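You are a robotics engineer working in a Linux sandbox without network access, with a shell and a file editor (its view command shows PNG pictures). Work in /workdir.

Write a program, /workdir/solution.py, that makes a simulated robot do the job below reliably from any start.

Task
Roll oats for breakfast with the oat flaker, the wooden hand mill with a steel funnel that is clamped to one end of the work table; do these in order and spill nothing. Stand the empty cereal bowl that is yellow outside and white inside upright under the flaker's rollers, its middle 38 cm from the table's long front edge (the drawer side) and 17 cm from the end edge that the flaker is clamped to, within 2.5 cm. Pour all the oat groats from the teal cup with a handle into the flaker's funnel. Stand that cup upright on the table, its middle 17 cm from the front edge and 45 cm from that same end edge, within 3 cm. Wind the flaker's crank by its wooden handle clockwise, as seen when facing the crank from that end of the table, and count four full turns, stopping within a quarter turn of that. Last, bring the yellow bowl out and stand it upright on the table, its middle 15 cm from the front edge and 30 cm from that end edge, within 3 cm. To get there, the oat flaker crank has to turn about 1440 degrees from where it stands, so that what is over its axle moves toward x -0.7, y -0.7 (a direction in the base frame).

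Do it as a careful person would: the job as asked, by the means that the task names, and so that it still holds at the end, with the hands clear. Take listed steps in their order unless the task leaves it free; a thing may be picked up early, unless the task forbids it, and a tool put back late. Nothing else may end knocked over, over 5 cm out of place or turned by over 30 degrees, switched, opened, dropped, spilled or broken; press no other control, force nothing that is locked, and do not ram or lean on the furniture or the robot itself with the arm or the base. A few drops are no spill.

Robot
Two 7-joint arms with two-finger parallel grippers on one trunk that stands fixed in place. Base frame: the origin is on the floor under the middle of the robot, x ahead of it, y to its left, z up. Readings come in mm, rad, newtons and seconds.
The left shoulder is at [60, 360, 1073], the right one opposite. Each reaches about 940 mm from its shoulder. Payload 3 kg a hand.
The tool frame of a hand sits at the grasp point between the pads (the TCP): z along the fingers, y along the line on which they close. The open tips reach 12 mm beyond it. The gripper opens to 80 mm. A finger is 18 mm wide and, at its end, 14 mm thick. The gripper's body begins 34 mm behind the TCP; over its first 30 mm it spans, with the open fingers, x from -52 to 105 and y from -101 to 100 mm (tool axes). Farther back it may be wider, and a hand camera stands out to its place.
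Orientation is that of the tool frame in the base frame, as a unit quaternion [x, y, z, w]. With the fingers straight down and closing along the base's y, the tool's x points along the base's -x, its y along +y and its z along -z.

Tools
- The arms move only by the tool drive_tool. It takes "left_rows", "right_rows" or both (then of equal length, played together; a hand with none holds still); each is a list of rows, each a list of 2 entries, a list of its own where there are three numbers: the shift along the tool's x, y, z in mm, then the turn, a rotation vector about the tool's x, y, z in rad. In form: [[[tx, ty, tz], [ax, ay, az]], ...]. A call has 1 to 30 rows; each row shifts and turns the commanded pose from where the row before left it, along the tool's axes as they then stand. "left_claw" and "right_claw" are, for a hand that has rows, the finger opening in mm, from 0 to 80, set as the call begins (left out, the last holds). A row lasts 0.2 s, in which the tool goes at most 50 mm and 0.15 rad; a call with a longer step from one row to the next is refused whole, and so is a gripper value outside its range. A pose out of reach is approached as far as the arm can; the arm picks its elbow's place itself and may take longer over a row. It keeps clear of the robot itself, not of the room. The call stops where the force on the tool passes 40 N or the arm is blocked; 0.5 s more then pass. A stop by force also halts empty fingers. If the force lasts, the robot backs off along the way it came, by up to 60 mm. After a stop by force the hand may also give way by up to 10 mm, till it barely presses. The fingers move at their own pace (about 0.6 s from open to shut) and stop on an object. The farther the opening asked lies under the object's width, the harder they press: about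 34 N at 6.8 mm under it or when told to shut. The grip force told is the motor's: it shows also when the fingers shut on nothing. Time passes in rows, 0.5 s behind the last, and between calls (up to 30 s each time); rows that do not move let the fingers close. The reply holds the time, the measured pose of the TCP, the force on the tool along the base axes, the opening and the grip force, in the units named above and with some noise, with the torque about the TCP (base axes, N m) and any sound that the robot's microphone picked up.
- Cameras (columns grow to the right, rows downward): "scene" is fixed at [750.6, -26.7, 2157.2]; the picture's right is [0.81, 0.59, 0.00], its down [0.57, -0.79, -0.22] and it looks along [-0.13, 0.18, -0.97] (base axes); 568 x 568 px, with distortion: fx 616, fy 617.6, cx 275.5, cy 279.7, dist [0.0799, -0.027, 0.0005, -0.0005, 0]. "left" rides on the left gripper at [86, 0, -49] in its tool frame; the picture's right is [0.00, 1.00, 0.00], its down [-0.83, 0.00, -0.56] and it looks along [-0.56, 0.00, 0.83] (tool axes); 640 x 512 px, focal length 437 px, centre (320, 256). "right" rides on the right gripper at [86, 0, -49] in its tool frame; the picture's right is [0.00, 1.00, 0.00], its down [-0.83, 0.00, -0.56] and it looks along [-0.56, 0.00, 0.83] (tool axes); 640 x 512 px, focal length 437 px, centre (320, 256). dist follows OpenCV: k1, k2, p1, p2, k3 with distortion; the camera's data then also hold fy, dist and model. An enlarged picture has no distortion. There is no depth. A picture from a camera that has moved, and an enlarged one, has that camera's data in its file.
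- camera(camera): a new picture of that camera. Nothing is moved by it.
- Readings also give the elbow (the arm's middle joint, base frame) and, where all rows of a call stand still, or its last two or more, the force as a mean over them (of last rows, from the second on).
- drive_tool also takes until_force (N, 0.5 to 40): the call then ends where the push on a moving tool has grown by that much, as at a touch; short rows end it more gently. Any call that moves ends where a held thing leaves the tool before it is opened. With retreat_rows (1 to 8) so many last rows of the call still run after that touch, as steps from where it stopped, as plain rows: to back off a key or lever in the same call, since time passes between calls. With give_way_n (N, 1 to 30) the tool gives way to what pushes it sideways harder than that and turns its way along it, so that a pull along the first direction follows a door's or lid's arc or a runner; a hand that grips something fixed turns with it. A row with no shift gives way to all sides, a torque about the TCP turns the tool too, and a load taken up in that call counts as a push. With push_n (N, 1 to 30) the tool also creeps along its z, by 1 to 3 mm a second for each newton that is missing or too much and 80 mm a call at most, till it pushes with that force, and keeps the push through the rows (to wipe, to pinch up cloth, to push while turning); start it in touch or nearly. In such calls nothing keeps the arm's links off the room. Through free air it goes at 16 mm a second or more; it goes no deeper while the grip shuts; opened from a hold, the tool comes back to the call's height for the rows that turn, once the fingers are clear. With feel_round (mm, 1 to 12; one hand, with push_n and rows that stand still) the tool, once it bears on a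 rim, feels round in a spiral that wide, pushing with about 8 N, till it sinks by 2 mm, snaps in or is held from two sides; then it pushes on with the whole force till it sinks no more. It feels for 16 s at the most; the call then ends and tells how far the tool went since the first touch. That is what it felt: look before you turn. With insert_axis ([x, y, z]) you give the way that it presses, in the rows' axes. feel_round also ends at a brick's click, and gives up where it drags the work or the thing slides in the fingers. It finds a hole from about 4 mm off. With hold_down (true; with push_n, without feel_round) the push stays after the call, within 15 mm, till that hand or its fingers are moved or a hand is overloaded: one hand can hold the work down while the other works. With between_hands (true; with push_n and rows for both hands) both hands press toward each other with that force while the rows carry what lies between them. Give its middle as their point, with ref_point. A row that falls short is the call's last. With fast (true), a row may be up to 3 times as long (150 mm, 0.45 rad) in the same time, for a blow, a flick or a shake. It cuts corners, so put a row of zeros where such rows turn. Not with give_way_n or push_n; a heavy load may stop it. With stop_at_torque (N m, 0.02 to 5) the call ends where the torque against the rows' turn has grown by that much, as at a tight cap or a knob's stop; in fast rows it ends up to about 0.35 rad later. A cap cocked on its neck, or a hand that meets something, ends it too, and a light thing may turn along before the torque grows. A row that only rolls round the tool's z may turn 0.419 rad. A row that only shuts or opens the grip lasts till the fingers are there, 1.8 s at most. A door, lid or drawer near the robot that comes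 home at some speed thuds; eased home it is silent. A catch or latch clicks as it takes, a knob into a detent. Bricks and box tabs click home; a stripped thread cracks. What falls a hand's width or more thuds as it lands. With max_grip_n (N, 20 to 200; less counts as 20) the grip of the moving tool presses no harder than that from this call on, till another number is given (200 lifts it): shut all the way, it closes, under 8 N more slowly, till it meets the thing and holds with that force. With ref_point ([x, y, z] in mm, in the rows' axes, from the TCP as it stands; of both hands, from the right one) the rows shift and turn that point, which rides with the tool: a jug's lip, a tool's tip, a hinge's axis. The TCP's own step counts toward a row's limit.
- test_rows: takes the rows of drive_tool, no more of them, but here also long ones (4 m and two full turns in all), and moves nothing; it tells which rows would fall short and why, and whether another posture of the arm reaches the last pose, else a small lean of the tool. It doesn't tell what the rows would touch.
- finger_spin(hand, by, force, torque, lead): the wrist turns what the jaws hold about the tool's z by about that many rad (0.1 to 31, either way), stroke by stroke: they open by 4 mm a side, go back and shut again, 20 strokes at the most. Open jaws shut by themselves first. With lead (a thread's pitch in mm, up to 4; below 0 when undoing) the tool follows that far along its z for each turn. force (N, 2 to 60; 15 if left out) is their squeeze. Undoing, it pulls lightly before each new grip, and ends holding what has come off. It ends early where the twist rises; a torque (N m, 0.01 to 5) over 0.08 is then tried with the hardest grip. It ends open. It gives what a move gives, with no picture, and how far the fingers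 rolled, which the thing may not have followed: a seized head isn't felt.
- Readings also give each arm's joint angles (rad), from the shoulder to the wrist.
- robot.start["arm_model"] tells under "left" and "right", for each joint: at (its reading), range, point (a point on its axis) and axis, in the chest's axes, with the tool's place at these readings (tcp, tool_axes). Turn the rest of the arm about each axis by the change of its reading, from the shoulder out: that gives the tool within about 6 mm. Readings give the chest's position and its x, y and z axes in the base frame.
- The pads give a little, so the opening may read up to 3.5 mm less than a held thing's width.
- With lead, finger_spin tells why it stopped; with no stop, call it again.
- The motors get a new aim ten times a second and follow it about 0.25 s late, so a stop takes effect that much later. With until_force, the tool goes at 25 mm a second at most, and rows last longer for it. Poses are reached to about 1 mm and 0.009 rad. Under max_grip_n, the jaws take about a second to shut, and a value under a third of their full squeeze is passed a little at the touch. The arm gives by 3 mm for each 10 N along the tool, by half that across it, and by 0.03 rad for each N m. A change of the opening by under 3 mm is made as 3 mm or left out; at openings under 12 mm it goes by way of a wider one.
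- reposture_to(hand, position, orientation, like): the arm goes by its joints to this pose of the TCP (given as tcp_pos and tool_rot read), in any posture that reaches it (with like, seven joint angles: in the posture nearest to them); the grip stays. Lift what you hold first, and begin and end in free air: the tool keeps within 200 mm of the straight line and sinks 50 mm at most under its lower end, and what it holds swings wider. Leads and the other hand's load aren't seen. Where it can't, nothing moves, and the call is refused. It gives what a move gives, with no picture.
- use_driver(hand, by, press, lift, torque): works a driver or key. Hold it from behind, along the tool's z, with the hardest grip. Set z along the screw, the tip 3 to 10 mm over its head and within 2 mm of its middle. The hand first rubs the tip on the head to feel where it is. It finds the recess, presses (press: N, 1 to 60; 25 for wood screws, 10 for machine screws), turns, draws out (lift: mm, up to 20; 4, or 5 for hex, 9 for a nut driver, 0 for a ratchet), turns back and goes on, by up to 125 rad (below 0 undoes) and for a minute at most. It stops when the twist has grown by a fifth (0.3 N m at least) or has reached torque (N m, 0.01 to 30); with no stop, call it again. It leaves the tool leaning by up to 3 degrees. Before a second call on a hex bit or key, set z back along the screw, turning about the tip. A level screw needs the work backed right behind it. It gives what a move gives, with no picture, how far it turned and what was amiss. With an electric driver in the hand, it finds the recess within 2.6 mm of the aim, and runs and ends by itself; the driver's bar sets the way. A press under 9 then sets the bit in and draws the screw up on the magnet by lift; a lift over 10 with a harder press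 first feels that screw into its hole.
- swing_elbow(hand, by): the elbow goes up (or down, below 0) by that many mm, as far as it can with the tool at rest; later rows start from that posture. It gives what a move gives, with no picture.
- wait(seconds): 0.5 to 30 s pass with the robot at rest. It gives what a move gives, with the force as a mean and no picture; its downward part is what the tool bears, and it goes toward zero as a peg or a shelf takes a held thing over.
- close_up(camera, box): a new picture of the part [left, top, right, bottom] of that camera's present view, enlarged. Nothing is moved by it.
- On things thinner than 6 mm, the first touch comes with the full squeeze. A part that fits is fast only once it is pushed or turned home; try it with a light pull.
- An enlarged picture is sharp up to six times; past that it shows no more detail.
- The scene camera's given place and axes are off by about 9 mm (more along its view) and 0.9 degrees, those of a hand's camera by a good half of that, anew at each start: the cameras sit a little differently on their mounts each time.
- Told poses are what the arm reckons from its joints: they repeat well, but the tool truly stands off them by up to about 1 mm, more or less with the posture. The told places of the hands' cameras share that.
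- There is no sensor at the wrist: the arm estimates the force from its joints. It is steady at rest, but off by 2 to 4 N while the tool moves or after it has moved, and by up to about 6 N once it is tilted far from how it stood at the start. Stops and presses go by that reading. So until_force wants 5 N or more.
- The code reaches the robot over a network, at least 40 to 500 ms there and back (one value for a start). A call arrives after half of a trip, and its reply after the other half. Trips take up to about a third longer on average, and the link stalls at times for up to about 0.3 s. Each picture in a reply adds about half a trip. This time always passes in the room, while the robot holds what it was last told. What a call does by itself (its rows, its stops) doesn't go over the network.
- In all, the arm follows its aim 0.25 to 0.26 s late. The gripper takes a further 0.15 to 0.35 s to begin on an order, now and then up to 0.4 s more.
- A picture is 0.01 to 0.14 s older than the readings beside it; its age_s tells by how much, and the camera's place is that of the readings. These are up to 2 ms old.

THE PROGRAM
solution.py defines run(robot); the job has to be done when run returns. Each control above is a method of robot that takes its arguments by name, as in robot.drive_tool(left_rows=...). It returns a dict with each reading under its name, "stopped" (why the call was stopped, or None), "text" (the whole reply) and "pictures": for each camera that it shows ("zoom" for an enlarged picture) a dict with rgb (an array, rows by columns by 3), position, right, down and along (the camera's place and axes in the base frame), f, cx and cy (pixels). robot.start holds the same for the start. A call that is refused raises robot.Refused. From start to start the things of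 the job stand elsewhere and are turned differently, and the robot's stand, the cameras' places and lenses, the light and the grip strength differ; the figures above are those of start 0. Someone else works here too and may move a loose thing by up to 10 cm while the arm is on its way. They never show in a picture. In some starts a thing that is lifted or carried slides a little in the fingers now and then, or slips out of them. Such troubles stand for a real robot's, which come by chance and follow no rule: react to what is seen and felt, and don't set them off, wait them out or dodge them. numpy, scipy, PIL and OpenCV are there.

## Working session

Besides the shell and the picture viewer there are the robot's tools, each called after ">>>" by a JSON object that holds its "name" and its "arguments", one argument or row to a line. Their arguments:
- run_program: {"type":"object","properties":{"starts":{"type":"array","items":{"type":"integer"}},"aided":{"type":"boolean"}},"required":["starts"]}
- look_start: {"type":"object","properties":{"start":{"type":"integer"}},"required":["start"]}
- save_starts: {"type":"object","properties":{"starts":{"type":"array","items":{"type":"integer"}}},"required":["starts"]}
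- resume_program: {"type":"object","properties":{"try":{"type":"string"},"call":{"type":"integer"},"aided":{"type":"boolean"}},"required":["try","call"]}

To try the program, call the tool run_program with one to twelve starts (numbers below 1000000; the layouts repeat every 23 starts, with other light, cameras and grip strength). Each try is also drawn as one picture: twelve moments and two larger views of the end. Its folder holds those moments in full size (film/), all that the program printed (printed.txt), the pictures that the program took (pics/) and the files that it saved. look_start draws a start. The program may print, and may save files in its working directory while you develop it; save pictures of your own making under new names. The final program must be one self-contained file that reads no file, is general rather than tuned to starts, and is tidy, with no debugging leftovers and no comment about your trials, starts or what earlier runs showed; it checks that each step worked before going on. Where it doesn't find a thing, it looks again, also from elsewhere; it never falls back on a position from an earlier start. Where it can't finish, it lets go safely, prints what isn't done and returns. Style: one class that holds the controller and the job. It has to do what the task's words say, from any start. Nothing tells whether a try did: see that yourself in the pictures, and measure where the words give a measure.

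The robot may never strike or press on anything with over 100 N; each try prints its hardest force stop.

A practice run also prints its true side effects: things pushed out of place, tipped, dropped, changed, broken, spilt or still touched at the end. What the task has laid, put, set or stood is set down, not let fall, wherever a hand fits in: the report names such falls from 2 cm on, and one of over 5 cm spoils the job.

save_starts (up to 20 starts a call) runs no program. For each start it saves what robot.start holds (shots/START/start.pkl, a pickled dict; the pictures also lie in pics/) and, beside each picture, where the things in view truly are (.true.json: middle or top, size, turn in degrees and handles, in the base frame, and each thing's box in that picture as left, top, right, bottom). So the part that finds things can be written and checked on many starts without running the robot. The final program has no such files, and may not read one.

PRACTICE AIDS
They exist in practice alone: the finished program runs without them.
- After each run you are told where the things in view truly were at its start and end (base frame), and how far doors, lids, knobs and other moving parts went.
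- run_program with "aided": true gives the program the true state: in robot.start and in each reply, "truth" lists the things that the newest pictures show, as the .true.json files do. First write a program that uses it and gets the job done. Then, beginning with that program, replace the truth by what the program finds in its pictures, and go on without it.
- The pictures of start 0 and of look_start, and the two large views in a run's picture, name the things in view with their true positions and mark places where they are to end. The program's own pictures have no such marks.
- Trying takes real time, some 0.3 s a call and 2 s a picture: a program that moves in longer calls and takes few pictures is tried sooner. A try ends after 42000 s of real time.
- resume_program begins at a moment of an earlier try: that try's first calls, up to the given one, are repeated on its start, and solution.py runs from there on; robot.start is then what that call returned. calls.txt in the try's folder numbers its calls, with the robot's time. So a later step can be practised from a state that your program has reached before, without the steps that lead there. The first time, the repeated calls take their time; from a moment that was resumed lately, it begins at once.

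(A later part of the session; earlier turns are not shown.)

```bash
cd /workdir; cat dev/p2_class.py
```

```text
class OatRoller:
    """The controller of both arms, and the job."""

    def __init__(self, robot):
        self.robot = robot
        self.state = dict(robot.start)
        self.chest = shift(robot.start["chest position"])
        self.chest[:3, :3] = np.transpose(robot.start["chest axes"])
        self.arms = {hand: self.arm_model(robot.start["arm_model"][hand]) for hand in HANDS}
        self.command = {hand: self.read_pose(hand) for hand in HANDS}      # in the base frame
        self.table = shift([300, 0, TABLE_HEIGHT]) @ turn(UP, TABLE_HEADING)   # ahead, till it is seen
        self.flaker = FLAKER_SEAT.copy()
        self.mounts = {name: np.eye(4) for name in ("scene",) + HANDS}     # the cameras' errors
        self.things = {}                # poses of the bowl and the cup where they stand
        self.from_afar = {}             # and where the scene's camera last showed them
        self.held = None                # hand, kind and the thing's pose in the tool frame
        self.denied = {hand: [] for hand in HANDS}                         # postures that were not reached
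        self.crank_angle = 0.0          # from hanging down, in the way that it is to be wound

    # ---- The arms' geometry ----

    @staticmethod
    def arm_model(told):
        """Each joint as a twist matrix, with the arm's other data as arrays."""
        arm = {key: np.array(told[key], float) for key in ("at", "range", "point", "axis")}
        arm["axis"] /= norm(arm["axis"], axis=1, keepdims=True)
        arm["twist"] = np.zeros((7, 4, 4))
        for twist, axis, point in zip(arm["twist"], arm["axis"], arm["point"]):
            twist[:3, :3] = np.cross(np.eye(3), axis)
            twist[:3, 3] = np.cross(point, axis)
        x, _, z = np.array(told["tool_axes"])
        arm["tool"] = aim(told["tcp"], z, x)
        return arm

    def forward(self, hand, joints):
        """For each posture: the tool's pose, and the joints' points and axes."""
        arm = self.arms[hand]
        link = inv(self.table) @ self.chest
        angles = (joints - arm["at"]).T[:, :, None, None]
        points, axes = [], []
        for angle, twist, axis, point in zip(angles, arm["twist"], arm["axis"], arm["point"]):
            link = link @ (np.eye(4) + np.sin(angle) * twist + (1 - np.cos(angle)) * (twist @ twist))
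            points.append(link[:, :3, :3] @ point + link[:, :3, 3])
            axes.append(link[:, :3, :3] @ axis)
        return link @ arm["tool"], np.stack(points, 1), np.stack(axes, 1)

    def track(self, hand, joints, targets, rounds, damping=1e-5):
        """Postures that reach the targets by the least joint motion, as the arm itself moves,
        and by how much they miss."""
        low, high = self.arms[hand]["range"].T
        for done in range(rounds + 1):
            tool, points, axes = self.forward(hand, joints)
            twist = np.cross(tool[:, :3, :3], targets[:, :3, :3], axis=1).sum(2) / 2
            error = np.c_[(targets - tool)[:, :3, 3] / 1000, twist]
            if done == rounds:
                return joints, norm((targets - tool)[:, :3] * [100, 100, 100, 1], axis=(1, 2))
            jacobian = np.concatenate([np.cross(axes, tool[:, None, :3, 3] - points) / 1000, axes], 2)
            square = jacobian.transpose(0, 2, 1) @ jacobian + damping * np.eye(6)
            step = (jacobian @ np.linalg.solve(square, error[..., None]))[..., 0]
            step /= np.maximum(1, np.abs(step).max(1, keepdims=True) / 0.4)
            joints = np.clip(joints + step, low, high)

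    def body(self, hand, joints, opening=80.0, load=None):
        """Balls that cover the arm, the hand and its load: middles for each posture, and radii."""
        tool, points, axes = self.forward(hand, joints)
        shoulder, upper, elbow, wrist = (points[:, index] for index in (0, 2, 3, 4))
        forearm = axes[:, 4] * np.sign(((wrist - elbow) * axes[:, 4]).sum(1, keepdims=True))
        links = [(shoulder + upper) / 2, upper, elbow]
        links += [wrist - forearm * back for back in (380, 290, 200, 110)]
        links += [wrist + axes[:, 5] * side for side in (-70, 0, 70)]
        fingers = [[0, side * (opening / 2 + out), z, size]
                   for side in (-1, 1) for out, z, size in ((7, 3, 11), (13, -20, 13))]
        balls = np.vstack([HAND_BALLS * [1, 1 if hand == "left" else -1, 1, 1], fingers])
        middles = [np.stack(links, 1), apply(tool, balls[:, :3])]
        radii = [[85] * 3, [75] * 4, [62] * 3, balls[:, 3]]
        if load is not None:
            middles.append(apply(tool, load[0]))
            radii.append(load[1])
        return np.concatenate(middles, 1), np.concatenate(radii)

    def obstacles(self, hand, ignore=()):
        """What the hand must keep off: boxes, upright cylinders, and balls on the other arm."""
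        boxes = ROOM_BOXES + [self.flaker + np.array(box) for box in FLAKER_BOXES]
        axle = self.flaker + CRANK_CENTRE
        if "crank" in ignore:
            boxes.append((axle + [35, -110, -110], axle + [70, 110, 110]))
        else:
            grip = self.crank_point(self.crank_angle)
            boxes.append((np.minimum(axle, grip) - [38, 16, 16], np.maximum(axle, grip) + [70, 16, 16]))
        cylinders = [(*self.flaker[:2], FUNNEL_RADIUS + 1, 260, FUNNEL_TOP)]
        for kind, pose in self.things.items():
            if kind not in ignore:
                cylinders.append((*pose[:2, 3], RADIUS[kind] + 1, 0, HEIGHT[kind]))
                if kind == "cup":
                    cylinders += [(*apply(pose, U * out)[:2], 12, 0, 66) for out in (48, 70)]
        other = HANDS[1 - HANDS.index(hand)]
        middles, radii = self.body(other, self.joints(other)[None])
        balls = np.c_[middles[0], radii + 15][radii > 50]
        return np.array(boxes, np.float32), np.array(cylinders, np.float32), np.vstack([balls, [*self.pose(other)[:3, 3], 130]])

    def clearance(self, hand, joints, obstacles, opening=80.0, load=None):
        """For each posture, the least gap to the obstacles and to the arm's own foot."""
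        middles, radii = self.body(hand, joints, opening, load)
        boxes, cylinders, balls = obstacles
        x, y, z = np.moveaxis(middles.astype(np.float32), 2, 0)

        def square_gap(box):
            return sum(np.maximum(np.maximum(low - at, at - high), 0) ** 2 for low, high, at in zip(*box, (x, y, z)))

        gap = np.full(x.shape, np.inf, np.float32)
        for box in boxes:
            gap = np.minimum(gap, square_gap(box))
        for cx, cy, radius, bottom, top in cylinders:
            gap = np.minimum(gap, np.maximum(np.hypot(x - cx, y - cy) - radius, 0) ** 2
                             + np.maximum(np.maximum(bottom - z, z - top), 0) ** 2)
        gap = np.sqrt(gap)
        large = radii > 20
        to_other = norm(middles[:, large, None] - balls[:, :3], axis=3) - balls[:, 3]
        gap[:, large] = np.minimum(gap[:, large], to_other.min(2))
        sx, sy, sz = self.shoulder(hand)
        foot = np.hypot(np.hypot(x - sx, y - sy), np.maximum(z - sz, 0)) - 110
        gap[:, 6:] = np.minimum(gap[:, 6:], foot[:, 6:])
        own = len(radii) - (0 if load is None else len(load[1]))
        over_table = (np.sqrt(square_gap(TABLE_BOX)) - radii)[:, :own]
        return np.minimum((gap - radii).min(1), 1.5 * over_table.min(1))

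    def strain(self, hand, joints, gap):
        """How poor postures are: near a joint's end, stretched, folded or near an obstacle."""
        low, high = self.arms[hand]["range"].T
        room = np.minimum(joints - low, high - joints)
        cost = (np.maximum(0.5 - room, 0) ** 2).sum(1) * 10
        cost += np.maximum(1.05 - joints[:, 3], 0) ** 2 * 12 + np.maximum(joints[:, 5] - 2.2, 0) ** 2 * 5
        cost += np.maximum(np.abs(joints[:, [0, 2, 4]]) - 1.3, 0).sum(1) * 0.3
        cost += np.maximum(1 - gap / GOOD_CLEARANCE, 0) ** 2 * 3
        possible = (room.min(1) > 0.12) & (joints[:, 3] > 0.68) & (gap > MIN_CLEARANCE)
        return np.where(possible, cost, np.inf)

    def shoulder(self, hand):
        return apply(inv(self.table) @ self.chest, self.arms[hand]["point"][0])

    def crank_point(self, angle):
        return self.flaker + CRANK_CENTRE + CRANK_RADIUS * (np.sin(angle) * V - np.cos(angle) * UP)

    # ---- Planning ----
    # A plan is a dict: its cost, the arm's first posture, the posture and the pose at which it
    # ends so far, and whatever its stages have noted in it.

    def plans_here(self):
        """The one plan that begins where the arm with the held thing is."""
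        hand, _, grip = self.held
        joints = self.joints(hand)
        return [dict(hand=hand, grip=grip, cost=0.0, first=joints, joints=joints, pose=self.commanded(hand))]

    def plans_from(self, hand, options, opening=80.0, ignore=()):
        """Plans that begin at the options' poses, in the postures that reach them."""
        arm = self.arms[hand]
        shoulder = self.shoulder(hand)
        options = [option for option in options if norm(option["pose"][:3, 3] - shoulder) < 950]
        seeds, targets = [], []
        for option in options:
            ahead = heading(self.table[:3, :3] @ (apply(option["pose"], -200 * UP) - shoulder))
            for swivel, roll in product((-0.9, 0.0, 0.9), (-2.7, -0.8, 1.1)):
                seeds.append([ahead * arm["axis"][0, 2] + swivel, -0.1, -swivel, 1.9, 0, 1.2, roll])
                targets.append(option["pose"])
        if not seeds:
            return []
        joints, miss = self.track(hand, np.array(seeds), np.array(targets), 22, damping=1e-3)
        gap = self.clearance(hand, joints, self.obstacles(hand, ignore), opening)
        cost = np.where(miss < 2, self.strain(hand, joints, gap), np.inf)
        cost += np.abs(joints - self.joints(hand)).sum(1) * 0.03
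        cost += sum(2.5 * (norm(joints - posture, axis=1) < 0.6) for posture in self.denied[hand])
        plans = []
        for index, option in enumerate(options):
            kept = []
            for seed in 9 * index + np.argsort(cost[9 * index:9 * index + 9]):
                if np.isfinite(cost[seed]) and all(norm(joints[seed] - other) > 0.5 for other in kept):
                    kept.append(joints[seed])
                    plans.append(dict(option, hand=hand, cost=option.get("cost", 0) + cost[seed],
                                      first=joints[seed], joints=joints[seed]))
        return sorted(plans, key=lambda plan: plan["cost"])

    def extend(self, plans, name, options, opening=80.0, carried=None, ignore=(), keep=60):
        """The best plans that go on by one stage. options(plan) yields the stage's ways, each
        as a cost, a list of tool poses (noted under the stage's name) and further notes."""
        grown = [dict(plan, **notes, **{name: way}, cost=plan["cost"] + cost, pose=way[-1], parent=index)
                 for index, plan in enumerate(plans) for cost, way, notes in options(plan)]
        if not grown:
            return []
        hand = plans[0]["hand"]
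        obstacles = self.obstacles(hand, ignore + (carried,))
        joints = np.array([plan["joints"] for plan in grown])
        ways = np.array([[plans[plan["parent"]]["pose"]] + plan[name] for plan in grown])
        worst, effort = np.zeros((2, len(grown)))
        if carried:
            balls = thing_balls(carried)
            grips = np.array([plan["grip"] for plan in grown])
        for leg in range(ways.shape[1] - 1):
            for targets in steps_between(ways[:, leg], ways[:, leg + 1], 35, 0.2):
                alive = np.flatnonzero(np.isfinite(worst))
                if not len(alive):
                    return []
                reached, miss = self.track(hand, joints[alive], targets[alive], 3)
                load = (apply(grips[alive], balls[:, :3]), balls[:, 3]) if carried else None
                gap = self.clearance(hand, reached, obstacles, opening, load)
                jump = np.abs(reached - joints[alive]).max(1)
                strain = self.strain(hand, reached, gap) + np.maximum(jump - 0.3, 0) * 5
                worst[alive] = np.maximum(worst[alive], np.where(miss < 2, strain, np.inf))
                effort[alive] += jump * 0.08
                joints[alive] = reached
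        for plan, cost, end in zip(grown, worst + effort, joints):
            plan.update(cost=plan["cost"] + cost, joints=end)
        grown = sorted((plan for plan in grown if np.isfinite(plan["cost"])), key=lambda plan: plan["cost"])
        children, best = {}, []
        for plan in grown:
            children[plan["parent"]] = children.get(plan["parent"], 0) + 1
            if children[plan["parent"]] <= max(3, keep // len(plans)):
                best.append(plan)
        return best[:keep]

    @staticmethod
    def grips(kind, to_pour=False):
        """The ways to hold a thing, each as a cost and the thing's pose in the tool frame."""
        if kind == "bowl":      # a pinch of its wall, the hand leaning along the rim to keep off the flaker
            for around, lean, side in product(np.arange(0, 360, 10) * DEG, (20, 40, 50), (1, -1)):
                out = level(around)
                down = -np.sin(BOWL_WALL_SLANT) * out - np.cos(BOWL_WALL_SLANT) * UP
                wall = out * (RADIUS["bowl"] - 2) + UP * HEIGHT["bowl"] + down * 15
                yield abs(lean - 40) / 50, inv(aim(wall, down, side * np.cross(UP, out)) @ turn(V, lean * DEG))
            return
        for off, slope in product((0, 36, -36, 18, -18, 54, -54), (20, 28, 36, 45) if to_pour else (30, 45, 60, 75)):
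            along = np.cos(slope * DEG) * level(off * DEG) - np.sin(slope * DEG) * UP
            depth, short = np.interp(slope, (45, 75), (15, 23)), np.interp(slope, (35, 75), (7, 4))
            grasp = aim(UP * (HEIGHT["cup"] - depth) - along * short, along, UP)
            cost = 2.0 * (off % 36 > 0)       # its wall is flatter at every tenth of its round
            yield cost, inv(grasp)
            if slope > 70:
                yield cost + 0.3, inv(turn(UP, np.pi) @ grasp)

    def plan_pick(self, hand, kind, to_pour=False):
        """Plans that come up to a thing and grasp it."""
        options = [dict(cost=cost, grip=grip, pose=self.things[kind] @ inv(grip) @ shift(-STANDOFF * UP))
                   for cost, grip in self.grips(kind, to_pour)]
        return self.extend(self.plans_from(hand, options, OPENING[kind]), "approach",
                           lambda plan: [(0, [plan["pose"] @ shift(STANDOFF * UP)], {})],
                           OPENING[kind], ignore=(kind,), keep=150 if kind == "bowl" else 80)

    def plan_carry(self, plans, kind, spots):
        """Plans that go on to stand the held thing at one of the spots, and to draw the hand back."""
        def ways(plan):
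            start, tool = plan["pose"] @ plan["grip"], inv(plan["grip"])
            here, facing = start[:3, 3], heading(start[:, 0])
            for cost, spot in spots:
                there, spin = spot[:3, 3], wrap(heading(spot[:, 0]) - facing)
                if here[2] > 150:
                    routes = [(0, lifting_way(spot, start)[1::-1])]
                else:
                    aside = np.cross(UP, there - here) / max(norm(there - here), 1.0)
                    lifted = shift(UP * max(here[2], CARRY_HEIGHT)) @ upright(start)
                    routes = [(extra, [lifted, shift((here + there) / 2 * [1, 1, 0] + aside * bend + UP * height)
                                       @ turn(UP, facing + spin / 2)]) for extra, height, bend in ROUTES]
                for extra, route in routes:
                    way = route + [shift(UP * CARRY_HEIGHT) @ spot, spot]
                    yield cost + extra, [pose @ tool for pose in way], dict(spot=spot)

        plans = self.extend(plans, "carry", ways, WIDTH[kind], kind)
        return self.extend(plans, "retreat", lambda plan: [(0, [plan["pose"] @ shift(-STANDOFF * UP)], {})],
                           OPENING[kind], ignore=(kind,))

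    def over_funnel(self, facing, grip):
        """The pose of the upright cup before it is tipped, a little short of the funnel's middle."""
        fingers = level(facing + heading(grip[2]))
        return shift(self.flaker - fingers * 45 + UP * (FUNNEL_TOP + 26)) @ turn(UP, facing)

    def pouring_pose(self, facing, lip, gap, tilt):
        """The cup tilted to pour over its rim at the angle lip from its handle, gap over the funnel."""
        ahead = level(facing + lip)
        height = FUNNEL_TOP + gap + HEIGHT["cup"] * max(np.cos(tilt), 0)
        return (shift(self.flaker - ahead * LIP_SHORT + UP * height) @ turn(np.cross(UP, ahead), tilt)
                @ shift(-ahead * RADIUS["cup"] - UP * HEIGHT["cup"]) @ turn(UP, facing))

    def plan_raise(self, plans):
        """Plans that go on to bring the held cup over the funnel."""
        def ways(plan):
            start = plan["pose"] @ plan["grip"]
            for spin in np.arange(-120, 121, 15) * DEG:
                high = self.over_funnel(heading(start[:, 0]) + spin, plan["grip"])
                yield 0, [pose @ inv(plan["grip"]) for pose in lifting_way(start, high)], {}

        return self.extend(plans, "raise", ways, WIDTH["cup"], "cup", keep=500)

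    def plan_tip(self, plans):
        """Plans that go on to tip the cup over the funnel, clear of its handle, and to right it."""
        def ways(plan):
            facing, tool = heading((plan["pose"] @ plan["grip"])[:, 0]), inv(plan["grip"])
            for off, gap in product((10, -10, 25, -25, 45, -45, 65, -65, 85, -85), (16, 26)):
                lip = wrap(heading(tool[:, 2]) + off * DEG)
                if abs(lip) > 50 * DEG:
                    way = [self.pouring_pose(facing, lip, gap, tilt) @ tool for tilt in np.linspace(0, POUR_TILT, 7)]
                    yield gap / 30 - 0.5, way, dict(lip=(facing, lip, gap), upright=plan["pose"])

        plans = self.extend(plans, "tip", ways, WIDTH["cup"], "cup")
        return self.extend(plans, "right", lambda plan: [(0, plan["tip"][-2::-1] + [plan["upright"]], {})],
                           WIDTH["cup"], "cup", keep=30)

    def pouring_spots(self):
        """Spots from which one of the hands can take the cup and pour, found from the pour backwards."""
        spots = {}
        for hand in HANDS:
            options = [dict(cost=cost, grip=grip, pose=self.over_funnel(facing, grip) @ inv(grip))
                       for (cost, grip), facing in product(self.grips("cup", True), np.arange(0, 360, 15) * DEG)]
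            plans = self.plan_tip(self.plans_from(hand, options, WIDTH["cup"])[:500])
            for plan in self.plan_carry(plans, "cup", self.free_spots("cup")):
                spots.setdefault(plan["spot"].tobytes(), (plan["cost"], plan["spot"]))
        return sorted(spots.values(), key=lambda spot: spot[0])[:12]

    def free_spots(self, kind, cost=0.0, shun=()):
        """Spots on the free part of the table, off the places to shun."""
        return [(cost + norm(place - FREE_PLACES[-1]) / 500, shift(place) @ turn(UP, angle * DEG))
                for place in FREE_PLACES if all(norm(place - other) > reach for other, reach in shun)
                for angle in range(0, 360, 30 if kind == "cup" else 60)]

    def best_plan(self, planner):
        """The best plan of either hand, or None. planner(hand) gives that hand's plans."""
        plans = []
        for hand in HANDS:
            plans += planner(hand)[:1]
            if plans and plans[0]["cost"] < EASY:
                break
        return min(plans, key=lambda plan: plan["cost"], default=None)

    def crank_pose(self, angle, roll, slant):
        """The tool on the crank's handle: slanted to the axle, and rolled about it."""
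        along = np.cos(slant) * U - np.sin(slant) * UP
        return shift(self.crank_point(angle)) @ turn(U, roll) @ aim(-4 * along, along, -U)

    def crank_stroke(self, start, end, roll, slant):
        """The poses of one stroke, in which the hand turns with the handle."""
        return [self.crank_pose(angle, roll + angle - start, slant) for angle in np.linspace(start, end, 10)]

    def plan_crank(self, hand, goal):
        """Plans that take the crank's handle and wind it on to the goal, stroke by stroke."""
        angles = np.linspace(self.crank_angle, goal, max(round((goal - self.crank_angle) / STROKE), 1) + 1)
        options = [dict(pose=self.crank_pose(angles[0], roll, slant) @ shift(-STANDOFF * UP), hold=(roll, slant))
                   for roll, slant in product(np.arange(-180, 180, 15) * DEG, np.array([35, 45, 55]) * DEG)]
        plans = self.plans_from(hand, options, OPENING["crank"])
        for start, end in zip(angles, angles[1:]):
            plans = self.extend(plans, "stroke",
                                lambda plan: [(0, self.crank_stroke(start, end, *plan["hold"])[::3], {})],
                                OPENING["crank"], ignore=("crank",), keep=40)
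        return [dict(plan, cost=plan["cost"] / len(angles) * 10) for plan in plans]
```

```bash
cd /workdir; cat dev/p3_move.py
```

```text
    # ---- Moving ----

    def read_pose(self, hand):
        """The tool's measured pose in the base frame."""
        pose = shift(self.state[hand + "_tcp_pos"])
        pose[:3, :3] = Rotation.from_quat(self.state[hand + "_tool_rot"]).as_matrix()
        return pose

    def pose(self, hand):
        return inv(self.table) @ self.read_pose(hand)

    def commanded(self, hand):
        return inv(self.table) @ self.command[hand]

    def joints(self, hand):
        return np.array(self.state[hand + "_joint angles"], float)

    def width(self, hand):
        return self.state[hand + "_width"]

    def rows(self, hand, way, step, swing):
        """The rows that lead along a way of tool poses, and the pose after each."""
        poses = [self.commanded(hand)]
        for end in way:
            poses += [pose[0] for pose in steps_between(poses[-1][None], end[None], step, swing)]
        moves = [inv(before) @ after for before, after in zip(poses, poses[1:])]
        return [[move[:3, 3].tolist(), Rotation.from_matrix(move[:3, :3]).as_rotvec().tolist()]
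                for move in moves], poses[1:]

    def move(self, hand, way, step=30.0, swing=0.1, give=5.0, **options):
        """Drive the tool along a way. Returns whether it got to within give of the end."""
        rows, poses = self.rows(hand, way, step, swing)
        for first in range(0, len(rows), 30):
            part = rows[first:first + 30]
            self.state.update(self.robot.drive_tool(**{hand + "_rows": part}, **options))
            self.command[hand] = self.table @ poses[first + len(part) - 1]
            off = inv(self.command[hand]) @ self.read_pose(hand)
            if (self.state["stopped"] or norm(off[:3, 3]) > give
                    or Rotation.from_matrix(off[:3, :3]).magnitude() > 0.01 * give):
                self.command[hand] = self.read_pose(hand)
                return False
        return True

    def set_fingers(self, hand, opening):
        self.state.update(self.robot.drive_tool(**{hand + "_rows": [STILL] * 4, hand + "_claw": opening}))
        if self.state["stopped"]:
            self.command[hand] = self.read_pose(hand)

    def follows(self, hand, way):
        """Whether the arm, as it stands, tells that it can follow this way."""
        rows, _ = self.rows(hand, way, 1000, 2)
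        return "fall short" not in self.robot.test_rows(**{hand + "_rows": rows})["text"]

    def travel(self, hand, goal):
        """Bring the empty hand into a posture by its joints, on a way that is clear."""
        start = self.joints(hand)
        ends = np.array([start, goal])
        tools = self.forward(hand, ends)[0]
        routes = [[start, goal]]
        for rise in (100, 200, 320):
            lifted, miss = self.track(hand, ends, shift(UP * rise) @ tools, 12, damping=1e-2)
            routes += [[start, lifted[0], goal], [start, lifted[1], goal], [start, *lifted, goal]]
        routes += [route[:2] + [REST] + route[2:] for route in routes[3::3]] + [[start, REST, goal]]
        obstacles = self.obstacles(hand)
        wanted = np.minimum(self.clearance(hand, ends, obstacles, self.width(hand)), 60)
        best = None
        for route in routes:
            dense = np.vstack([np.linspace(a, b, 20) for a, b in zip(route, route[1:])])
            gaps = self.clearance(hand, dense, obstacles, self.width(hand))
            along = np.r_[0, np.cumsum(norm(np.diff(self.forward(hand, dense)[0][:, :3, 3], axis=0), axis=1))]
            needed = np.minimum(60, np.minimum(wanted[0] + along / 5, wanted[1] + (along[-1] - along) / 5))
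            cost = np.maximum(needed - gaps, 0).max() / 8 + np.abs(np.diff(route, axis=0)).max(1).sum()
            cost += sum(norm(dense - posture, axis=1).min() < 0.3 for posture in self.denied[hand])
            if gaps.min() > min(wanted.min(), 15) - 3 and (best is None or cost < best[0]):
                best = cost, route
        if best is None:
            self.denied[hand].append(goal)
            return False
        for a, b in zip(best[1], best[1][1:]):
            for joints in np.linspace(a, b, int(np.abs(b - a).max()) + 2)[1:]:
                before = self.joints(hand)
                if not self.reposture(hand, joints):
                    self.denied[hand] += [joints, goal]
                    if norm(self.joints(hand) - before) > 0.05:
                        self.reposture(hand, before)
                    return False
        return True

    def reposture(self, hand, joints):
        target = self.table @ self.forward(hand, joints[None])[0][0]
        try:
            self.state.update(self.robot.reposture_to(
                hand=hand, position=target[:3, 3].tolist(), like=joints.tolist(),
                orientation=Rotation.from_matrix(target[:3, :3]).as_quat().tolist()))
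        except self.robot.Refused:
            return False
        there = not self.state["stopped"] and norm((self.read_pose(hand) - target)[:3, 3]) < 3
        self.command[hand] = target if there else self.read_pose(hand)
        return there

    def rest(self, *hands):
        """Draw these arms, or both, in and out of the way."""
        for hand in hands or sorted(HANDS, key=lambda hand: -self.pose(hand)[2, 3]):
            for lift in (0, 0, 80, 0):
                if lift:
                    self.move(hand, [shift(UP * lift) @ self.commanded(hand)], step=15, until_force=12)
                if np.abs(self.joints(hand) - REST).max() < 0.25 or self.travel(hand, REST):
                    break
            else:
                raise RuntimeError(f"the {hand} arm has no clear way back")
```

```bash
cd /workdir; cat dev/p4_see.py
```

```text
    # ---- Seeing ----

    def view(self, name, picture=None):
        """A camera's picture as layers that bring out the things, with the camera's data."""
        picture = picture or self.robot.camera(camera=name)["pictures"][name]
        rgb = cv2.GaussianBlur(np.asarray(picture["rgb"], np.float32), (0, 0), 0.7) + 8
        red, green, blue = cv2.split(rgb)
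        total = red + green + blue
        view = dict(name=name, told=aim(picture["position"], np.array(picture["along"]), np.array(picture["right"])),
                    focal=np.array([picture["f"], picture.get("fy", picture["f"])]),
                    centre=np.array([picture["cx"], picture["cy"]]) - 0.5, dist=picture.get("dist", (0, 0)),
                    colour=np.log(rgb), light=np.log(total), blue=np.log(blue),
                    teal=(np.minimum(green, blue) - red) / (total + 30), grey=(blue - red) / (blue + red))
        if name in HANDS:
            view["opening"] = self.width(name)
            view["pads"] = view["light"].copy()
            hidden = np.zeros(total.shape, np.uint8)
            for side in (-1, 1):
                corners = [[x, side * (view["opening"] / 2 + y), z] for x in (-12, 12)
                           for y, z in ((-2, 15), (17, 15), (-2, -25), (30, -25))]
                outline = self.pixels(view, apply(self.owner_pose(view, "hand"), np.array(corners)))
                cv2.fillConvexPoly(hidden, cv2.convexHull(outline.astype(np.int32)), 1)
            for layer in ("colour", "light", "blue", "teal", "grey"):
                view[layer][hidden > 0] = np.nan
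        return view

    def eye(self, view):
        """The camera's true pose, as far as it is known."""
        return inv(self.table) @ view["told"] @ self.mounts[view["name"]]

    def owner_pose(self, view, owner):
        """The pose of the table, of the flaker, or of the hand that took the picture."""
        if owner == "hand":
            return inv(self.table) @ view["told"] @ inv(CAMERA)
        return shift(self.flaker) if owner == "flaker" else np.eye(4)

    def pixels(self, view, points):
        local = apply(inv(self.eye(view)), points)
        flat = local[..., :2] / np.maximum(local[..., 2:], 1e-3)
        square = np.minimum((flat ** 2).sum(-1, keepdims=True), 2)
        flat = flat * (1 + view["dist"][0] * square + view["dist"][1] * square ** 2)
        return np.clip(flat * view["focal"] + view["centre"], -2000, 2000).astype(np.float32)

    def sample(self, view, layer, points):
        """A layer's values where the points show; NaN where they are not in sight."""
        where = self.pixels(view, points).reshape(-1, points.shape[-2], 2)
        parts = [cv2.remap(view[layer], where[first:first + 30000], None, cv2.INTER_LINEAR,
                           borderMode=cv2.BORDER_CONSTANT, borderValue=(np.nan,) * 4)
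                 for first in range(0, len(where), 30000)]
        return np.concatenate(parts).reshape(points.shape[:-1] + view[layer].shape[2:])

    def contrast(self, view, layer, points, across, full):
        """For each point, by what share of full the layer drops from -across to +across."""
        drop = self.sample(view, layer, points - across) - self.sample(view, layer, points + across)
        return np.clip((norm(drop, axis=-1) if layer == "colour" else drop) / full, -0.3, 1)

    def pad_edges(self, view):
        """Edges of the dark finger pads: points, the way into the dark, and the way along."""
        edges = []
        for side in (-1, 1):
            back = side * (view["opening"] / 2 + PAD_THICKNESS)
            edges += [([PAD_SIDE, back, z], -side * V, UP) for z in np.linspace(PAD_HEEL + 2, PAD_TIP - 2, 7)]
            edges += [([PAD_SIDE, back - side * y, PAD_TIP], -UP, V) for y in np.linspace(2, 7, 5)]
        return np.array(edges, float).transpose(1, 0, 2)

    def table_edges(self, view):
        """The table's edges near its corner, the lower ones too where they show: points, out and along."""
        eye = self.eye(view)[:3, 3]
        edges = []
        for along, out, lengths in ((U, -V, np.arange(30, 700, 25)), (V, -U, np.arange(30, 330, 15))):
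            for depth in (0, TABLE_THICKNESS) if eye @ out > 0 else (0,):
                edges += [(along * length - UP * depth, out, along) for length in lengths]
        return np.array(edges).transpose(1, 0, 2)

    @staticmethod
    def funnel_edges():
        """The funnel's rim, on the flaker: points, out and along."""
        out = level(np.arange(40) * 9 * DEG)
        return np.array([out * FUNNEL_RADIUS + UP * FUNNEL_TOP, out, np.cross(UP, out)])

    @staticmethod
    def hub_edges():
        """The outline of the crank's steel hub, on the flaker: points, out and along."""
        out = np.roll(level(np.arange(24) * 15 * DEG), 1, axis=1)
        return np.array([HUB_FACE + out * HUB_RADIUS, out, np.cross(U, out)])

    def find_pads(self, views):
        """Set a hand camera's place by where the hand's own finger pads show."""
        name = views[0]["name"]
        for reach, step in ((21, 1.6), (2, 0.5)):
            offsets = grid(reach, step, 3)
            score = 0
            for view in views:
                points, across, _ = self.pad_edges(view)
                hand = self.owner_pose(view, "hand")
                moved = apply(hand, points) - (offsets @ self.eye(view)[:3, :3].T)[:, None]
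                score += share(self.contrast(view, "pads", moved, across @ hand[:3, :3].T * step, 0.6), 1.0)
            self.mounts[name] = self.mounts[name] @ shift(offsets[score.argmax()])
            if step > 1:
                quality = score.max() / len(views)
        return quality

    def find_funnel(self, view, near, reach):
        """The likeliest places of the flaker, by the funnel's dark steel disc, with their scores."""
        rim, out, _ = self.funnel_edges()[:, ::2]
        places = near + grid(reach, 4 if reach > 100 else 2)
        edge = share(self.contrast(view, "grey", places[:, None] + rim, out * 4.5, 0.2), 0.8)
        places, edge = places[edge > 0.3], edge[edge > 0.3]
        if not len(places):
            return []
        inside = self.sample(view, "light", places[:, None] + np.vstack([rim - out * 14, rim - out * 32]))
        around = np.nan_to_num(self.sample(view, "light", places[:, None] + rim + out * 25), nan=6).mean(1)
        score = edge * np.minimum(((inside < around[:, None]).mean(1) + 0.1) / 0.6, 1)
        found = []
        for index in np.argsort(-score)[:300]:
            if all(norm(places[index] - place) > 40 for _, place in found):
                found.append((score[index], places[index]))
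        return found[:3]

    def aim_by_funnel(self, view):
        """Turn a camera on its mount till the funnel shows where it is known to be."""
        for _, place in self.find_funnel(view, self.flaker, 70)[:1]:
            seen, known = apply(inv(self.eye(view)), np.array([place, self.flaker]) + UP * FUNNEL_TOP)
            self.mounts[view["name"]] = self.mounts[view["name"]] @ turn(np.cross(seen, known) / (seen @ known))

    def find_heading(self, views):
        """Turn the table's frame about the flaker till its edges lie on those in the pictures."""
        angles = np.arange(-20, 20.1, 0.4) * DEG
        turns = np.array([shift(self.flaker) @ turn(UP, angle) @ shift(-self.flaker) for angle in angles])
        score = 0
        for view in views:
            points, out, _ = self.table_edges(view)
            score += np.nansum(self.contrast(view, "colour", apply(turns, points), out * 7, 0.35), 1)
        self.table = self.table @ turns[score.argmax()]

    def sight_edges(self, view, owner, layer, edges, reach):
        """Rays from the camera to the strongest steps of a layer within reach across the edges."""
        points, across, along = edges
        pose = self.owner_pose(view, owner)
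        offsets = np.linspace(-reach, reach, 41)
        length = {"table": 8.0, "flaker": 2.0, "hand": 0.4}[owner]
        spots = points[:, None] + across[:, None] * offsets[:, None]
        profile = sum(self.sample(view, layer, apply(pose, spots + along[:, None] * length * side))
                      for side in (-1, -0.5, 0, 0.5, 1)) / 5
        drop = profile[:, :-4] - profile[:, 4:]
        drop = norm(drop, axis=-1) if layer == "colour" else drop
        seen = np.isfinite(drop).all(1)
        found = spots[seen, drop[seen].argmax(1) + 2]
        rays = apply(inv(self.eye(view)) @ pose, found)
        return view, owner, points[seen], along[seen], rays / norm(rays, axis=1, keepdims=True)

    def adjust(self, views):
        """Fit the table, the flaker's seat and the cameras' mounts to the edges in the pictures.
        Returns for the table, the flaker and the hands what share of their edges then fits."""
        def misses(values, sights):
            self.table = shift(values[:3] + UP * TABLE_HEIGHT) @ turn(UP, values[3])
            self.flaker = FLAKER_SEAT + [*values[4:6], 0]
            for name, error in zip(self.mounts, values[6:].reshape(3, 6)):
                self.mounts[name] = shift(error[:3]) @ turn(error[3:])
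            result = []
            for view, owner, points, along, rays in sights:
                local = inv(self.eye(view)) @ self.owner_pose(view, owner)
                normal = np.cross(apply(local, points), along @ local[:3, :3].T)
                result.append((normal * rays).sum(1) / norm(normal, axis=1) * view["focal"][0])
            return result

        spread = np.r_[1e4, 1e4, 1, 10, 1, 2, 6, 6, 12, [0.6 * DEG] * 3, ([3, 3, 6] + [0.35 * DEG] * 3) * 2]
        values = np.concatenate([self.table[:3, 3] - UP * TABLE_HEIGHT, [heading(self.table[:, 0])],
                                 (self.flaker - FLAKER_SEAT)[:2]]
                                + [np.r_[mount[:3, 3], Rotation.from_matrix(mount[:3, :3]).as_rotvec()]
                                   for mount in self.mounts.values()])
        for reach in (14, 8, 5):
            sights = []
            for view in views:
                sights.append(self.sight_edges(view, "table", "colour", self.table_edges(view), reach))
                if self.faces(view, FUNNEL_TOP * UP, UP):
                    sights.append(self.sight_edges(view, "flaker", "grey", self.funnel_edges(), reach * 0.7))
                if self.faces(view, HUB_FACE, -U):
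                    sights.append(self.sight_edges(view, "flaker", "grey", self.hub_edges(), reach * 0.6))
                if view["name"] in HANDS:
                    sights.append(self.sight_edges(view, "hand", "pads", self.pad_edges(view), 2))
            values = least_squares(lambda x: np.r_[np.arcsinh(np.concatenate(misses(x, sights))) / 2, x / spread],
                                   values, x_scale=np.minimum(spread, np.r_[5, 5, 5, DEG, [10] * 20]), max_nfev=30).x
            result = misses(values, sights)
        return {owner: np.mean(np.abs(np.concatenate(
            [[9]] + [miss for miss, sight in zip(result, sights) if sight[1] == owner])) < 2)
            for owner in ("table", "flaker", "hand")}

    def faces(self, view, point, normal):
        """Whether the camera looks squarely enough at a round part of the flaker to see its outline."""
        way = self.eye(view)[:3, 3] - self.flaker - point
        return way @ normal > 0.84 * norm(way)

    def find_crank(self, view):
        """The crank's angle, by both edges of its bent steel arm, and how well they show."""
        length = np.linspace(16, 84, 16)
        middle = np.c_[np.full(16, 7.0), np.abs(length - 50) * 0.26 - 13, -length]
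        points, across = np.vstack([middle + 5 * V, middle - 5 * V]), np.repeat([2.5 * V, -2.5 * V], 16, 0)
        angles = self.crank_angle + np.arange(-180, 180) * DEG
        scores = []
        for angle in angles:
            pose = shift(self.flaker + HUB_FACE) @ turn(U, angle)
            scores.append(share(self.contrast(view, "colour", apply(pose, points), across @ pose[:3, :3].T, 0.5), 0.8))
        scores = smooth_round(scores)
        return angles[scores.argmax()], scores.max()

    def rim_score(self, view, kind, poses, width):
        """How well the bowl's or the cup's rim shows with the thing at each of these poses."""
        out = level(np.arange(36) * 10 * DEG)
        top, across = UP * HEIGHT[kind], out @ poses[0, :3, :3].T * width
        if kind == "bowl":
            return self.contrast(view, "blue", apply(poses, top + out * BOWL_WHITE), across, 0.45)
        outline = self.contrast(view, "teal", apply(poses, top + out * RADIUS["cup"]), across, 0.22)
        mouth = self.contrast(view, "light", apply(poses, top + out * CUP_MOUTH), -across, 0.5)
        rim, around = (self.sample(view, "teal", apply(poses, top + out * radius)) for radius in (32.5, 45))
        mouth *= np.clip(np.maximum(rim / 0.04, (rim - around) / 0.12), 0, 1)
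        return np.maximum(outline, mouth)

    def search(self, view, kind, near, reach, least):
        """The best place for a thing within reach of a pose, shifted level, and its score.
        least is the share of the rim that has to be in sight for a full score."""
        best, scores = near, []
        for span, step, width in ((reach, 4 if reach > 150 else 2, 3.0), (4, 0.5, 1.2)):
            poses = np.tile(best, (len(grid(span, step)), 1, 1))
            poses[:, :3, 3] += grid(span, step)
            scores.append(share(self.rim_score(view, kind, poses, width), least))
            best = poses[scores[-1].argmax()]
        return best, scores[0].max()

    def handle_heading(self, view, cup):
        """The cup's pose turned about its axis to where its handle shows, if it shows."""
        poses = np.array([cup @ turn(UP, angle) for angle in np.arange(-180, 180, 2) * DEG])
        middle, left, right = (self.sample(view, "teal", apply(poses, CUP_HANDLE + V * side)).clip(-0.1, 0.1)
                               for side in (0, 11, -11))
        scores = smooth_round(np.nansum(np.maximum(middle - np.maximum(left, right), 0), 1))
        return poses[scores.argmax()] if scores.max() > 0.1 else cup

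    def rim_steps(self):
        """How sharply the hand's picture changes across the held cup's rim, by sectors of it."""
        hand, _, grip = self.held
        out = level(np.arange(72) * 5 * DEG)[:, None]
        points = UP * HEIGHT["cup"] + out * (RADIUS["cup"] + np.arange(-15, 15, 0.25))[:, None]
        profile = self.sample(self.view(hand), "colour", apply(self.pose(hand) @ grip, points))
        return np.minimum(norm(np.diff(profile, axis=1), axis=2), 0.25).reshape(12, 6, -1)

    def slide(self, before):
        """How far the held cup's rim has moved in the hand's picture, in mm, since it showed as before."""
        both = np.array([before, self.rim_steps()])
        both = both[:, np.isfinite(both).all(0).mean((1, 2)) > 0.6]
        before, now = np.nan_to_num(both - np.nanmean(both, (2, 3), keepdims=True))
        shifts = np.arange(-48, 49)
        matches = [(before * np.roll(now, by, 2)).sum((1, 2)) for by in shifts]
        return np.median(np.abs(shifts[np.argmax(matches, 0)])) / 4

    def groats_in(self, view, cup):
        """What share of the cup's inside, as far as it shows, is brown and not teal."""
        ring = level(np.arange(24) * 15 * DEG)
        points = np.vstack([ring * radius + UP * height for radius, height in
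                            ((8, 6), (16, 6), (24, 6), (27, 15), (28, 25), (29, 35), (30, 45), (30, 55))])
        eye = apply(inv(cup), self.eye(view)[:3, 3])
        at_mouth = points + (eye - points) * ((HEIGHT["cup"] - points[:, 2:]) / (eye[2] - points[:, 2:]))
        teal = self.sample(view, "teal", apply(cup, points[norm(at_mouth[:, :2], axis=1) < CUP_MOUTH - 3]))
        return (teal < -0.1).sum() / max(np.isfinite(teal).sum(), 1)
```

```bash
cd /workdir; cat dev/p5_job.py
```

```text
    # ---- Looking about ----

    def look_at(self, hand, target, distance, slopes, headings=range(0, 360, 45)):
        """Point a hand's camera at a target from where the arm does so with ease. Returns a list
        with the view, or an empty one."""
        options = []
        for slope, ahead, roll in product(slopes, headings, range(0, 360, 60)):
            along = np.cos(slope * DEG) * level(ahead * DEG) - np.sin(slope * DEG) * UP
            eye = aim(target - along * distance, along, level((ahead - 90) * DEG)) @ turn(UP, roll * DEG)
            options.append(dict(pose=eye @ inv(CAMERA)))
        for plan in self.plans_from(hand, options)[:4]:
            if self.travel(hand, plan["first"]):
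                return [self.view(hand)]
        return []

    def glances(self, target):
        """Views of the table round a target: one more, from another place, whenever it is asked for."""
        self.rest()
        yield self.view("scene")
        for offset, hand in product((0 * U, 200 * U, 150 * V, -150 * V), HANDS):
            self.rest(HANDS[1 - HANDS.index(hand)])
            yield from self.look_at(hand, target + offset, 560, (60, 75, 90))

    def look_at_crank(self):
        """A view of the crank from the table's end, as a list with the view or an empty one."""
        for hand in HANDS[::-1]:
            views = self.look_at(hand, self.flaker + HUB_FACE, 220, (0, 12, 24), (-20, 0, 20))
            if views:
                return views
        return []

    def survey(self):
        """Find the flaker and the table's edges, and with them the errors of the cameras' places."""
        pictures = self.robot.start["pictures"]
        views = []
        for hand in HANDS:
            wide = self.view(hand, pictures[hand])
            self.set_fingers(hand, 40)
            self.find_pads([wide, self.view(hand)])
            views.append(self.view(hand))
        for view in chain([self.view("scene", pictures["scene"])], self.glances(self.flaker)):
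            guess = self.table
            for score, place in self.find_funnel(view, self.flaker, 480):
                self.table = guess @ shift(place - self.flaker)
                if score > 0.4 and self.survey_from_near(views):
                    return
                self.table, self.flaker = guess, FLAKER_SEAT.copy()
        raise RuntimeError("the flaker is not to be seen")

    def survey_from_near(self, views):
        """Look at what may be the flaker and at the table's corner. Returns whether all fits."""
        self.rest("right")
        above = self.look_at("left", self.flaker + UP * FUNNEL_TOP, 320, (66, 78, 90))
        found = self.find_funnel(above[0], self.flaker, 80) if above else []
        if not found or found[0][0] < 0.5:
            return False
        self.table = self.table @ shift(found[0][1] - self.flaker)
        self.rest("left")
        views = views + above + [self.view("scene")]
        self.aim_by_funnel(views[-1])
        views += self.look_at("right", np.array([180, 140, 0]), 560, (60, 75, 90))
        self.rest("right")
        self.find_heading(views)
        self.adjust(views)
        views += self.look_at_crank()
        return min(self.adjust(views).values()) > 0.4

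    def locate(self):
        """Find where the bowl and the cup stand now."""
        missing = list(RADIUS)
        for view in self.glances(WORK_MIDDLE):
            missing = [kind for kind in missing if not self.sight(view, kind, shift(WORK_MIDDLE), 400)]
            if not missing:
                return self.rest()
        raise RuntimeError(f"the {missing[0]} is not to be seen standing on the table")

    def sight(self, view, kind, near, reach, least=0.6):
        """Note where a view shows a thing, and return whether it does. A hand's camera sees more
        exactly than the scene's, which counts only where it shows that the thing has moved."""
        pose, score = self.search(view, kind, near, reach, least)
        if score < 0.55:
            return False
        if kind == "cup":
            pose = self.handle_heading(view, pose)
        if view["name"] == "scene":
            before, self.from_afar[kind] = self.from_afar.get(kind), pose
            if before is not None and min(apart(kind, pose, before) - 7, apart(kind, pose, self.things[kind]) - 12) < 0:
                return True
        self.things[kind] = pose
        return True

    # ---- Handling the bowl and the cup ----

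    def grasp(self, hand, kind):
        """Shut the fingers. Returns whether they hold something as wide as the thing."""
        self.set_fingers(hand, 0)
        return self.holds(hand, kind)

    def holds(self, hand, kind):
        return not self.empty(hand) and abs(self.width(hand) - WIDTH[kind]) < 7

    def empty(self, hand):
        """Whether the fingers have shut on nothing."""
        return self.width(hand) < 1.2

    def withdraw(self, hand, kind):
        """Let go and draw the hand back along its fingers. Fingers that have lost the thing stay
        shut, as they may be inside it."""
        if not self.empty(hand):
            self.set_fingers(hand, OPENING[kind])
        self.held = None
        self.command[hand] = self.read_pose(hand)
        self.move(hand, [self.commanded(hand) @ shift(-STANDOFF * UP)], step=18)

    def take(self, plan, kind):
        """Grasp a thing as planned, looking on the way whether it is still there."""
        hand, planned = plan["hand"], self.things[kind]
        self.set_fingers(hand, OPENING[kind])
        if not self.travel(hand, plan["first"]):
            return False
        for reach, least, back in ((130, 0.6, 45), (30, 0.35, 0)):
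            there = self.sight(self.view(hand), kind, self.things[kind], reach, least)
            if not there or apart(kind, planned, self.things[kind]) > 18:
                self.move(hand, [plan["approach"][0] @ shift(-STANDOFF * UP)])
                return False
            grasp = self.things[kind] @ inv(plan["grip"])
            way = [grasp @ shift(-45 * UP), grasp @ shift(-back * UP)]
            if not self.move(hand, way, step=15, **({} if back else dict(until_force=10))):
                self.withdraw(hand, kind)
                return False
        if not self.grasp(hand, kind):
            self.withdraw(hand, kind)
            return False
        self.held = hand, kind, inv(self.pose(hand)) @ self.things[kind]
        return True

    def lift(self):
        """Lift the held thing off the table. Returns whether it is still in the fingers."""
        hand, kind, _ = self.held
        self.move(hand, [shift(UP * CARRY_HEIGHT) @ self.commanded(hand)], step=10)
        if self.empty(hand):
            self.withdraw(hand, kind)
        return self.held is not None

    def set_down(self, spots):
        """Carry the held thing to the best of the spots, or else to a free one, and stand it there."""
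        hand, kind, _ = self.held
        for _ in range(3):
            if self.empty(hand):
                return self.withdraw(hand, kind)
            here = self.plans_here()
            plans = self.plan_carry(here, kind, spots) or self.plan_carry(here, kind, self.free_spots(kind))
            if plans and self.move(hand, plans[0]["carry"][:-1], step=22, swing=0.08) and not self.empty(hand):
                return self.lower(plans[0]["spot"])
        raise RuntimeError(f"there is no way to set the {kind} down")

    def lower(self, spot):
        """Lower the held thing onto a spot by touch, as it may have slid, let go and see where it stands."""
        hand, kind, grip = self.held
        for force in (6, 9, 12):
            self.move(hand, [shift(-UP * 20) @ spot @ inv(grip)], step=3, until_force=force)
            if (self.pose(hand) @ grip)[2, 3] < 4 or self.empty(hand):
                break
        self.things[kind] = upright(self.pose(hand) @ grip)
        self.withdraw(hand, kind)
        self.sight(self.view(hand), kind, self.things[kind], 50)

    def transfer(self, kind, spots):
        """Move a thing to one of the spots. Returns whether either hand has a way to try it."""
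        plan = self.best_plan(lambda hand: self.plan_carry(self.plan_pick(hand, kind), kind, spots))
        if plan and self.take(plan, kind) and self.lift():
            self.set_down(spots)
        return plan is not None

    def off_place(self, kind, place):
        return norm(apply(self.things[kind], CUP_MIDDLE * (kind == "cup")) - place)

    def stand(self, kind, place, within=10.0):
        """See to it that a thing stands at a place. What is in the way is moved aside, and what
        no hand can bring there at once goes by way of a free spot."""
        other = "cup" if kind == "bowl" else "bowl"
        for attempt in range(ATTEMPTS + 1):
            self.locate()
            if self.off_place(kind, place) < (within if attempt < 2 else 1.5 * within):
                return
            if attempt < ATTEMPTS and not self.transfer(kind, spots_at(kind, place)):
                here = self.things[kind][:3, 3]
                near = min(self.off_place(other, here), self.off_place(other, place)) < 170
                if not (near and self.transfer(other, self.free_spots(other, shun=[(here, 170), (place, 170)]))
                        or self.transfer(kind, self.free_spots(kind, shun=[(here, 50)]))):
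                    break
        raise RuntimeError(f"the {kind} could not be brought to its place")

    def stand_bowl_under(self):
        self.stand("bowl", BOWL_UNDER_ROLLERS, within=6.5)

    # ---- Pouring ----

    def pour(self):
        """Empty the cup into the funnel and stand it down again. If it cannot well be poured
        from where it stands, it is first stood where it can."""
        ends = spots_at("cup", CUP_PLACE) + self.free_spots("cup", cost=1.5)
        moves = 0
        for _ in range(ATTEMPTS):
            self.stand_bowl_under()
            plan = self.best_plan(lambda hand: self.plan_carry(
                self.plan_tip(self.plan_raise(self.plan_pick(hand, "cup", True))), "cup", ends))
            if plan is None or (plan["cost"] > EASY + 1 and not moves):
                moves += 1
                if self.transfer("cup", self.pouring_spots()) or plan is None and self.transfer(
                        "cup", self.free_spots("cup", shun=[(self.things["cup"][:3, 3], 50)])):
                    continue
            if plan is None:
                break
            if not self.take(plan, "cup"):
                continue
            seat = self.rim_steps()
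            if self.lift():
                emptied = self.bring_up(seat, ends) and self.tip_out(seat)
                self.set_down(ends if emptied else self.pouring_spots())
                if emptied:
                    return
        raise RuntimeError("the cup could not be emptied into the funnel")

    def sits_well(self, seat):
        """Whether the cup is still in the fingers, and about as it sat when it was grasped."""
        return self.holds(self.held[0], "cup") and self.slide(seat) < MOST_SLIDE

    def bring_up(self, seat, ends):
        """Raise the held cup over the funnel, to where it can be tipped. Returns whether it is there."""
        plans = self.plan_carry(self.plan_tip(self.plan_raise(self.plans_here())), "cup", ends)
        return bool(plans) and self.sits_well(seat) and self.move(self.held[0], plans[0]["raise"], step=22, swing=0.08)

    def tip_out(self, seat):
        """Tip the cup over the funnel, look into it and right it. Returns whether it is empty."""
        hand, _, grip = self.held
        for _ in range(3):
            plan = next((plan for plan in self.plan_tip(self.plans_here()) if self.follows(hand, plan["tip"])), None)
            if plan is None or not self.sits_well(seat):
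                return False

            def tilted(start, end):
                return [self.pouring_pose(*plan["lip"], tilt) @ inv(grip)
                        for tilt in np.linspace(start, end, int(abs(end - start) / (5 * DEG)) + 2)]

            if not (self.move(hand, tilted(0, 70 * DEG), step=12) and
                    self.move(hand, tilted(70 * DEG, POUR_TILT), swing=0.03)):
                self.move(hand, [plan["upright"]], step=12, swing=0.08)
                return False
            self.state.update(self.robot.wait(seconds=2))
            self.move(hand, tilted(POUR_TILT, 80 * DEG))
            emptied = not self.empty(hand) and self.groats_in(self.view(hand), self.pose(hand) @ grip) < 0.08
            self.move(hand, tilted(80 * DEG, 0) + [plan["upright"]])
            if emptied:
                return True
        return False

    # ---- Winding ----

    def see_crank(self):
        """Look how the crank stands, counting whole turns as they are known."""
        for _ in range(2):
            self.rest()
            for view in self.look_at_crank():
                angle, score = self.find_crank(view)
                if score > 0.5:
                    self.crank_angle = angle
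                    return
        raise RuntimeError("the crank is not to be seen")

    def bowl_stays(self):
        """Look whether the bowl, as far as it shows, is still under the rollers."""
        self.sight(self.view("scene"), "bowl", self.things["bowl"], 120)
        return self.off_place("bowl", BOWL_UNDER_ROLLERS) < 10

    def wind(self):
        """Wind the crank by its turns, taking the handle anew for each stroke."""
        self.see_crank()
        goal = self.crank_angle + CRANK_TURNS * 2 * np.pi
        for _ in range(2 * ATTEMPTS):
            self.stand_bowl_under()
            plan = self.best_plan(lambda hand: self.plan_crank(hand, goal))
            if plan is None:
                break
            hand = plan["hand"]
            self.set_fingers(hand, OPENING["crank"])
            if not self.travel(hand, plan["first"]):
                continue
            while self.crank_angle < goal - 10 * DEG and self.bowl_stays() and self.stroke(hand, plan["hold"], goal):
                pass
            self.withdraw(hand, "crank")
            self.see_crank()
            if self.crank_angle > goal - 25 * DEG:
                return
        raise RuntimeError("the crank could not be wound all the way")

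    def stroke(self, hand, hold, goal):
        """Take the handle, wind it on by one stroke and let go. Returns whether all went well."""
        left = goal - self.crank_angle
        way = self.crank_stroke(self.crank_angle, self.crank_angle + left / max(round(left / STROKE), 1), *hold)
        if not (self.move(hand, way[:1], step=15, swing=0.14, give=7) and self.grasp(hand, "crank")):
            return False
        wound = self.move(hand, way[1:], swing=0.14, give=9) and self.holds(hand, "crank")
        _, aside, up = apply(self.pose(hand), 4 * UP) - self.flaker - CRANK_CENTRE
        self.crank_angle += wrap(np.arctan2(aside, -up) - self.crank_angle)
        self.set_fingers(hand, OPENING["crank"])
        return wound

    # ---- The job ----

    def bring_out(self):
        """Stand the bowl at its last place, and see that the cup still stands at its own."""
        for kind, place in (("cup", CUP_PLACE), ("bowl", BOWL_PLACE)) * 2:
            self.stand(kind, place)

    def let_go(self):
        """Stand down what is still held, straight below if that is on the table, and draw back."""
        if self.held:
            hand, kind, grip = self.held
            thing = self.pose(hand) @ grip
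            plans = self.plan_carry(self.plans_here(), kind, self.free_spots(kind))
            if plans and self.move(hand, plans[0]["carry"][:-1], step=22, swing=0.08):
                self.lower(plans[0]["spot"])
            elif min(thing[:2, 3]) > 30 and thing[2, 3] < 120:
                self.lower(upright(thing))
        if not self.held:
            self.rest()

    def run(self):
        steps = [("finding the table and the flaker", self.survey),
                 ("standing the bowl under the rollers", self.stand_bowl_under),
                 ("pouring the groats into the funnel", self.pour),
                 ("standing the cup at its place", lambda: self.stand("cup", CUP_PLACE)),
                 ("winding the crank", self.wind),
                 ("bringing the bowl out", self.bring_out)]
        for index, (_, step) in enumerate(steps):
            try:
                step()
            except (RuntimeError, self.robot.Refused) as trouble:
                print(f"Stopped: {trouble}. Not done: {'; '.join(name for name, _ in steps[index:])}.")
                self.let_go()
                return
        print("Done: the oats are rolled, and the cup and the bowl stand at their places.")


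def run(robot):
    OatRoller(robot).run()
```

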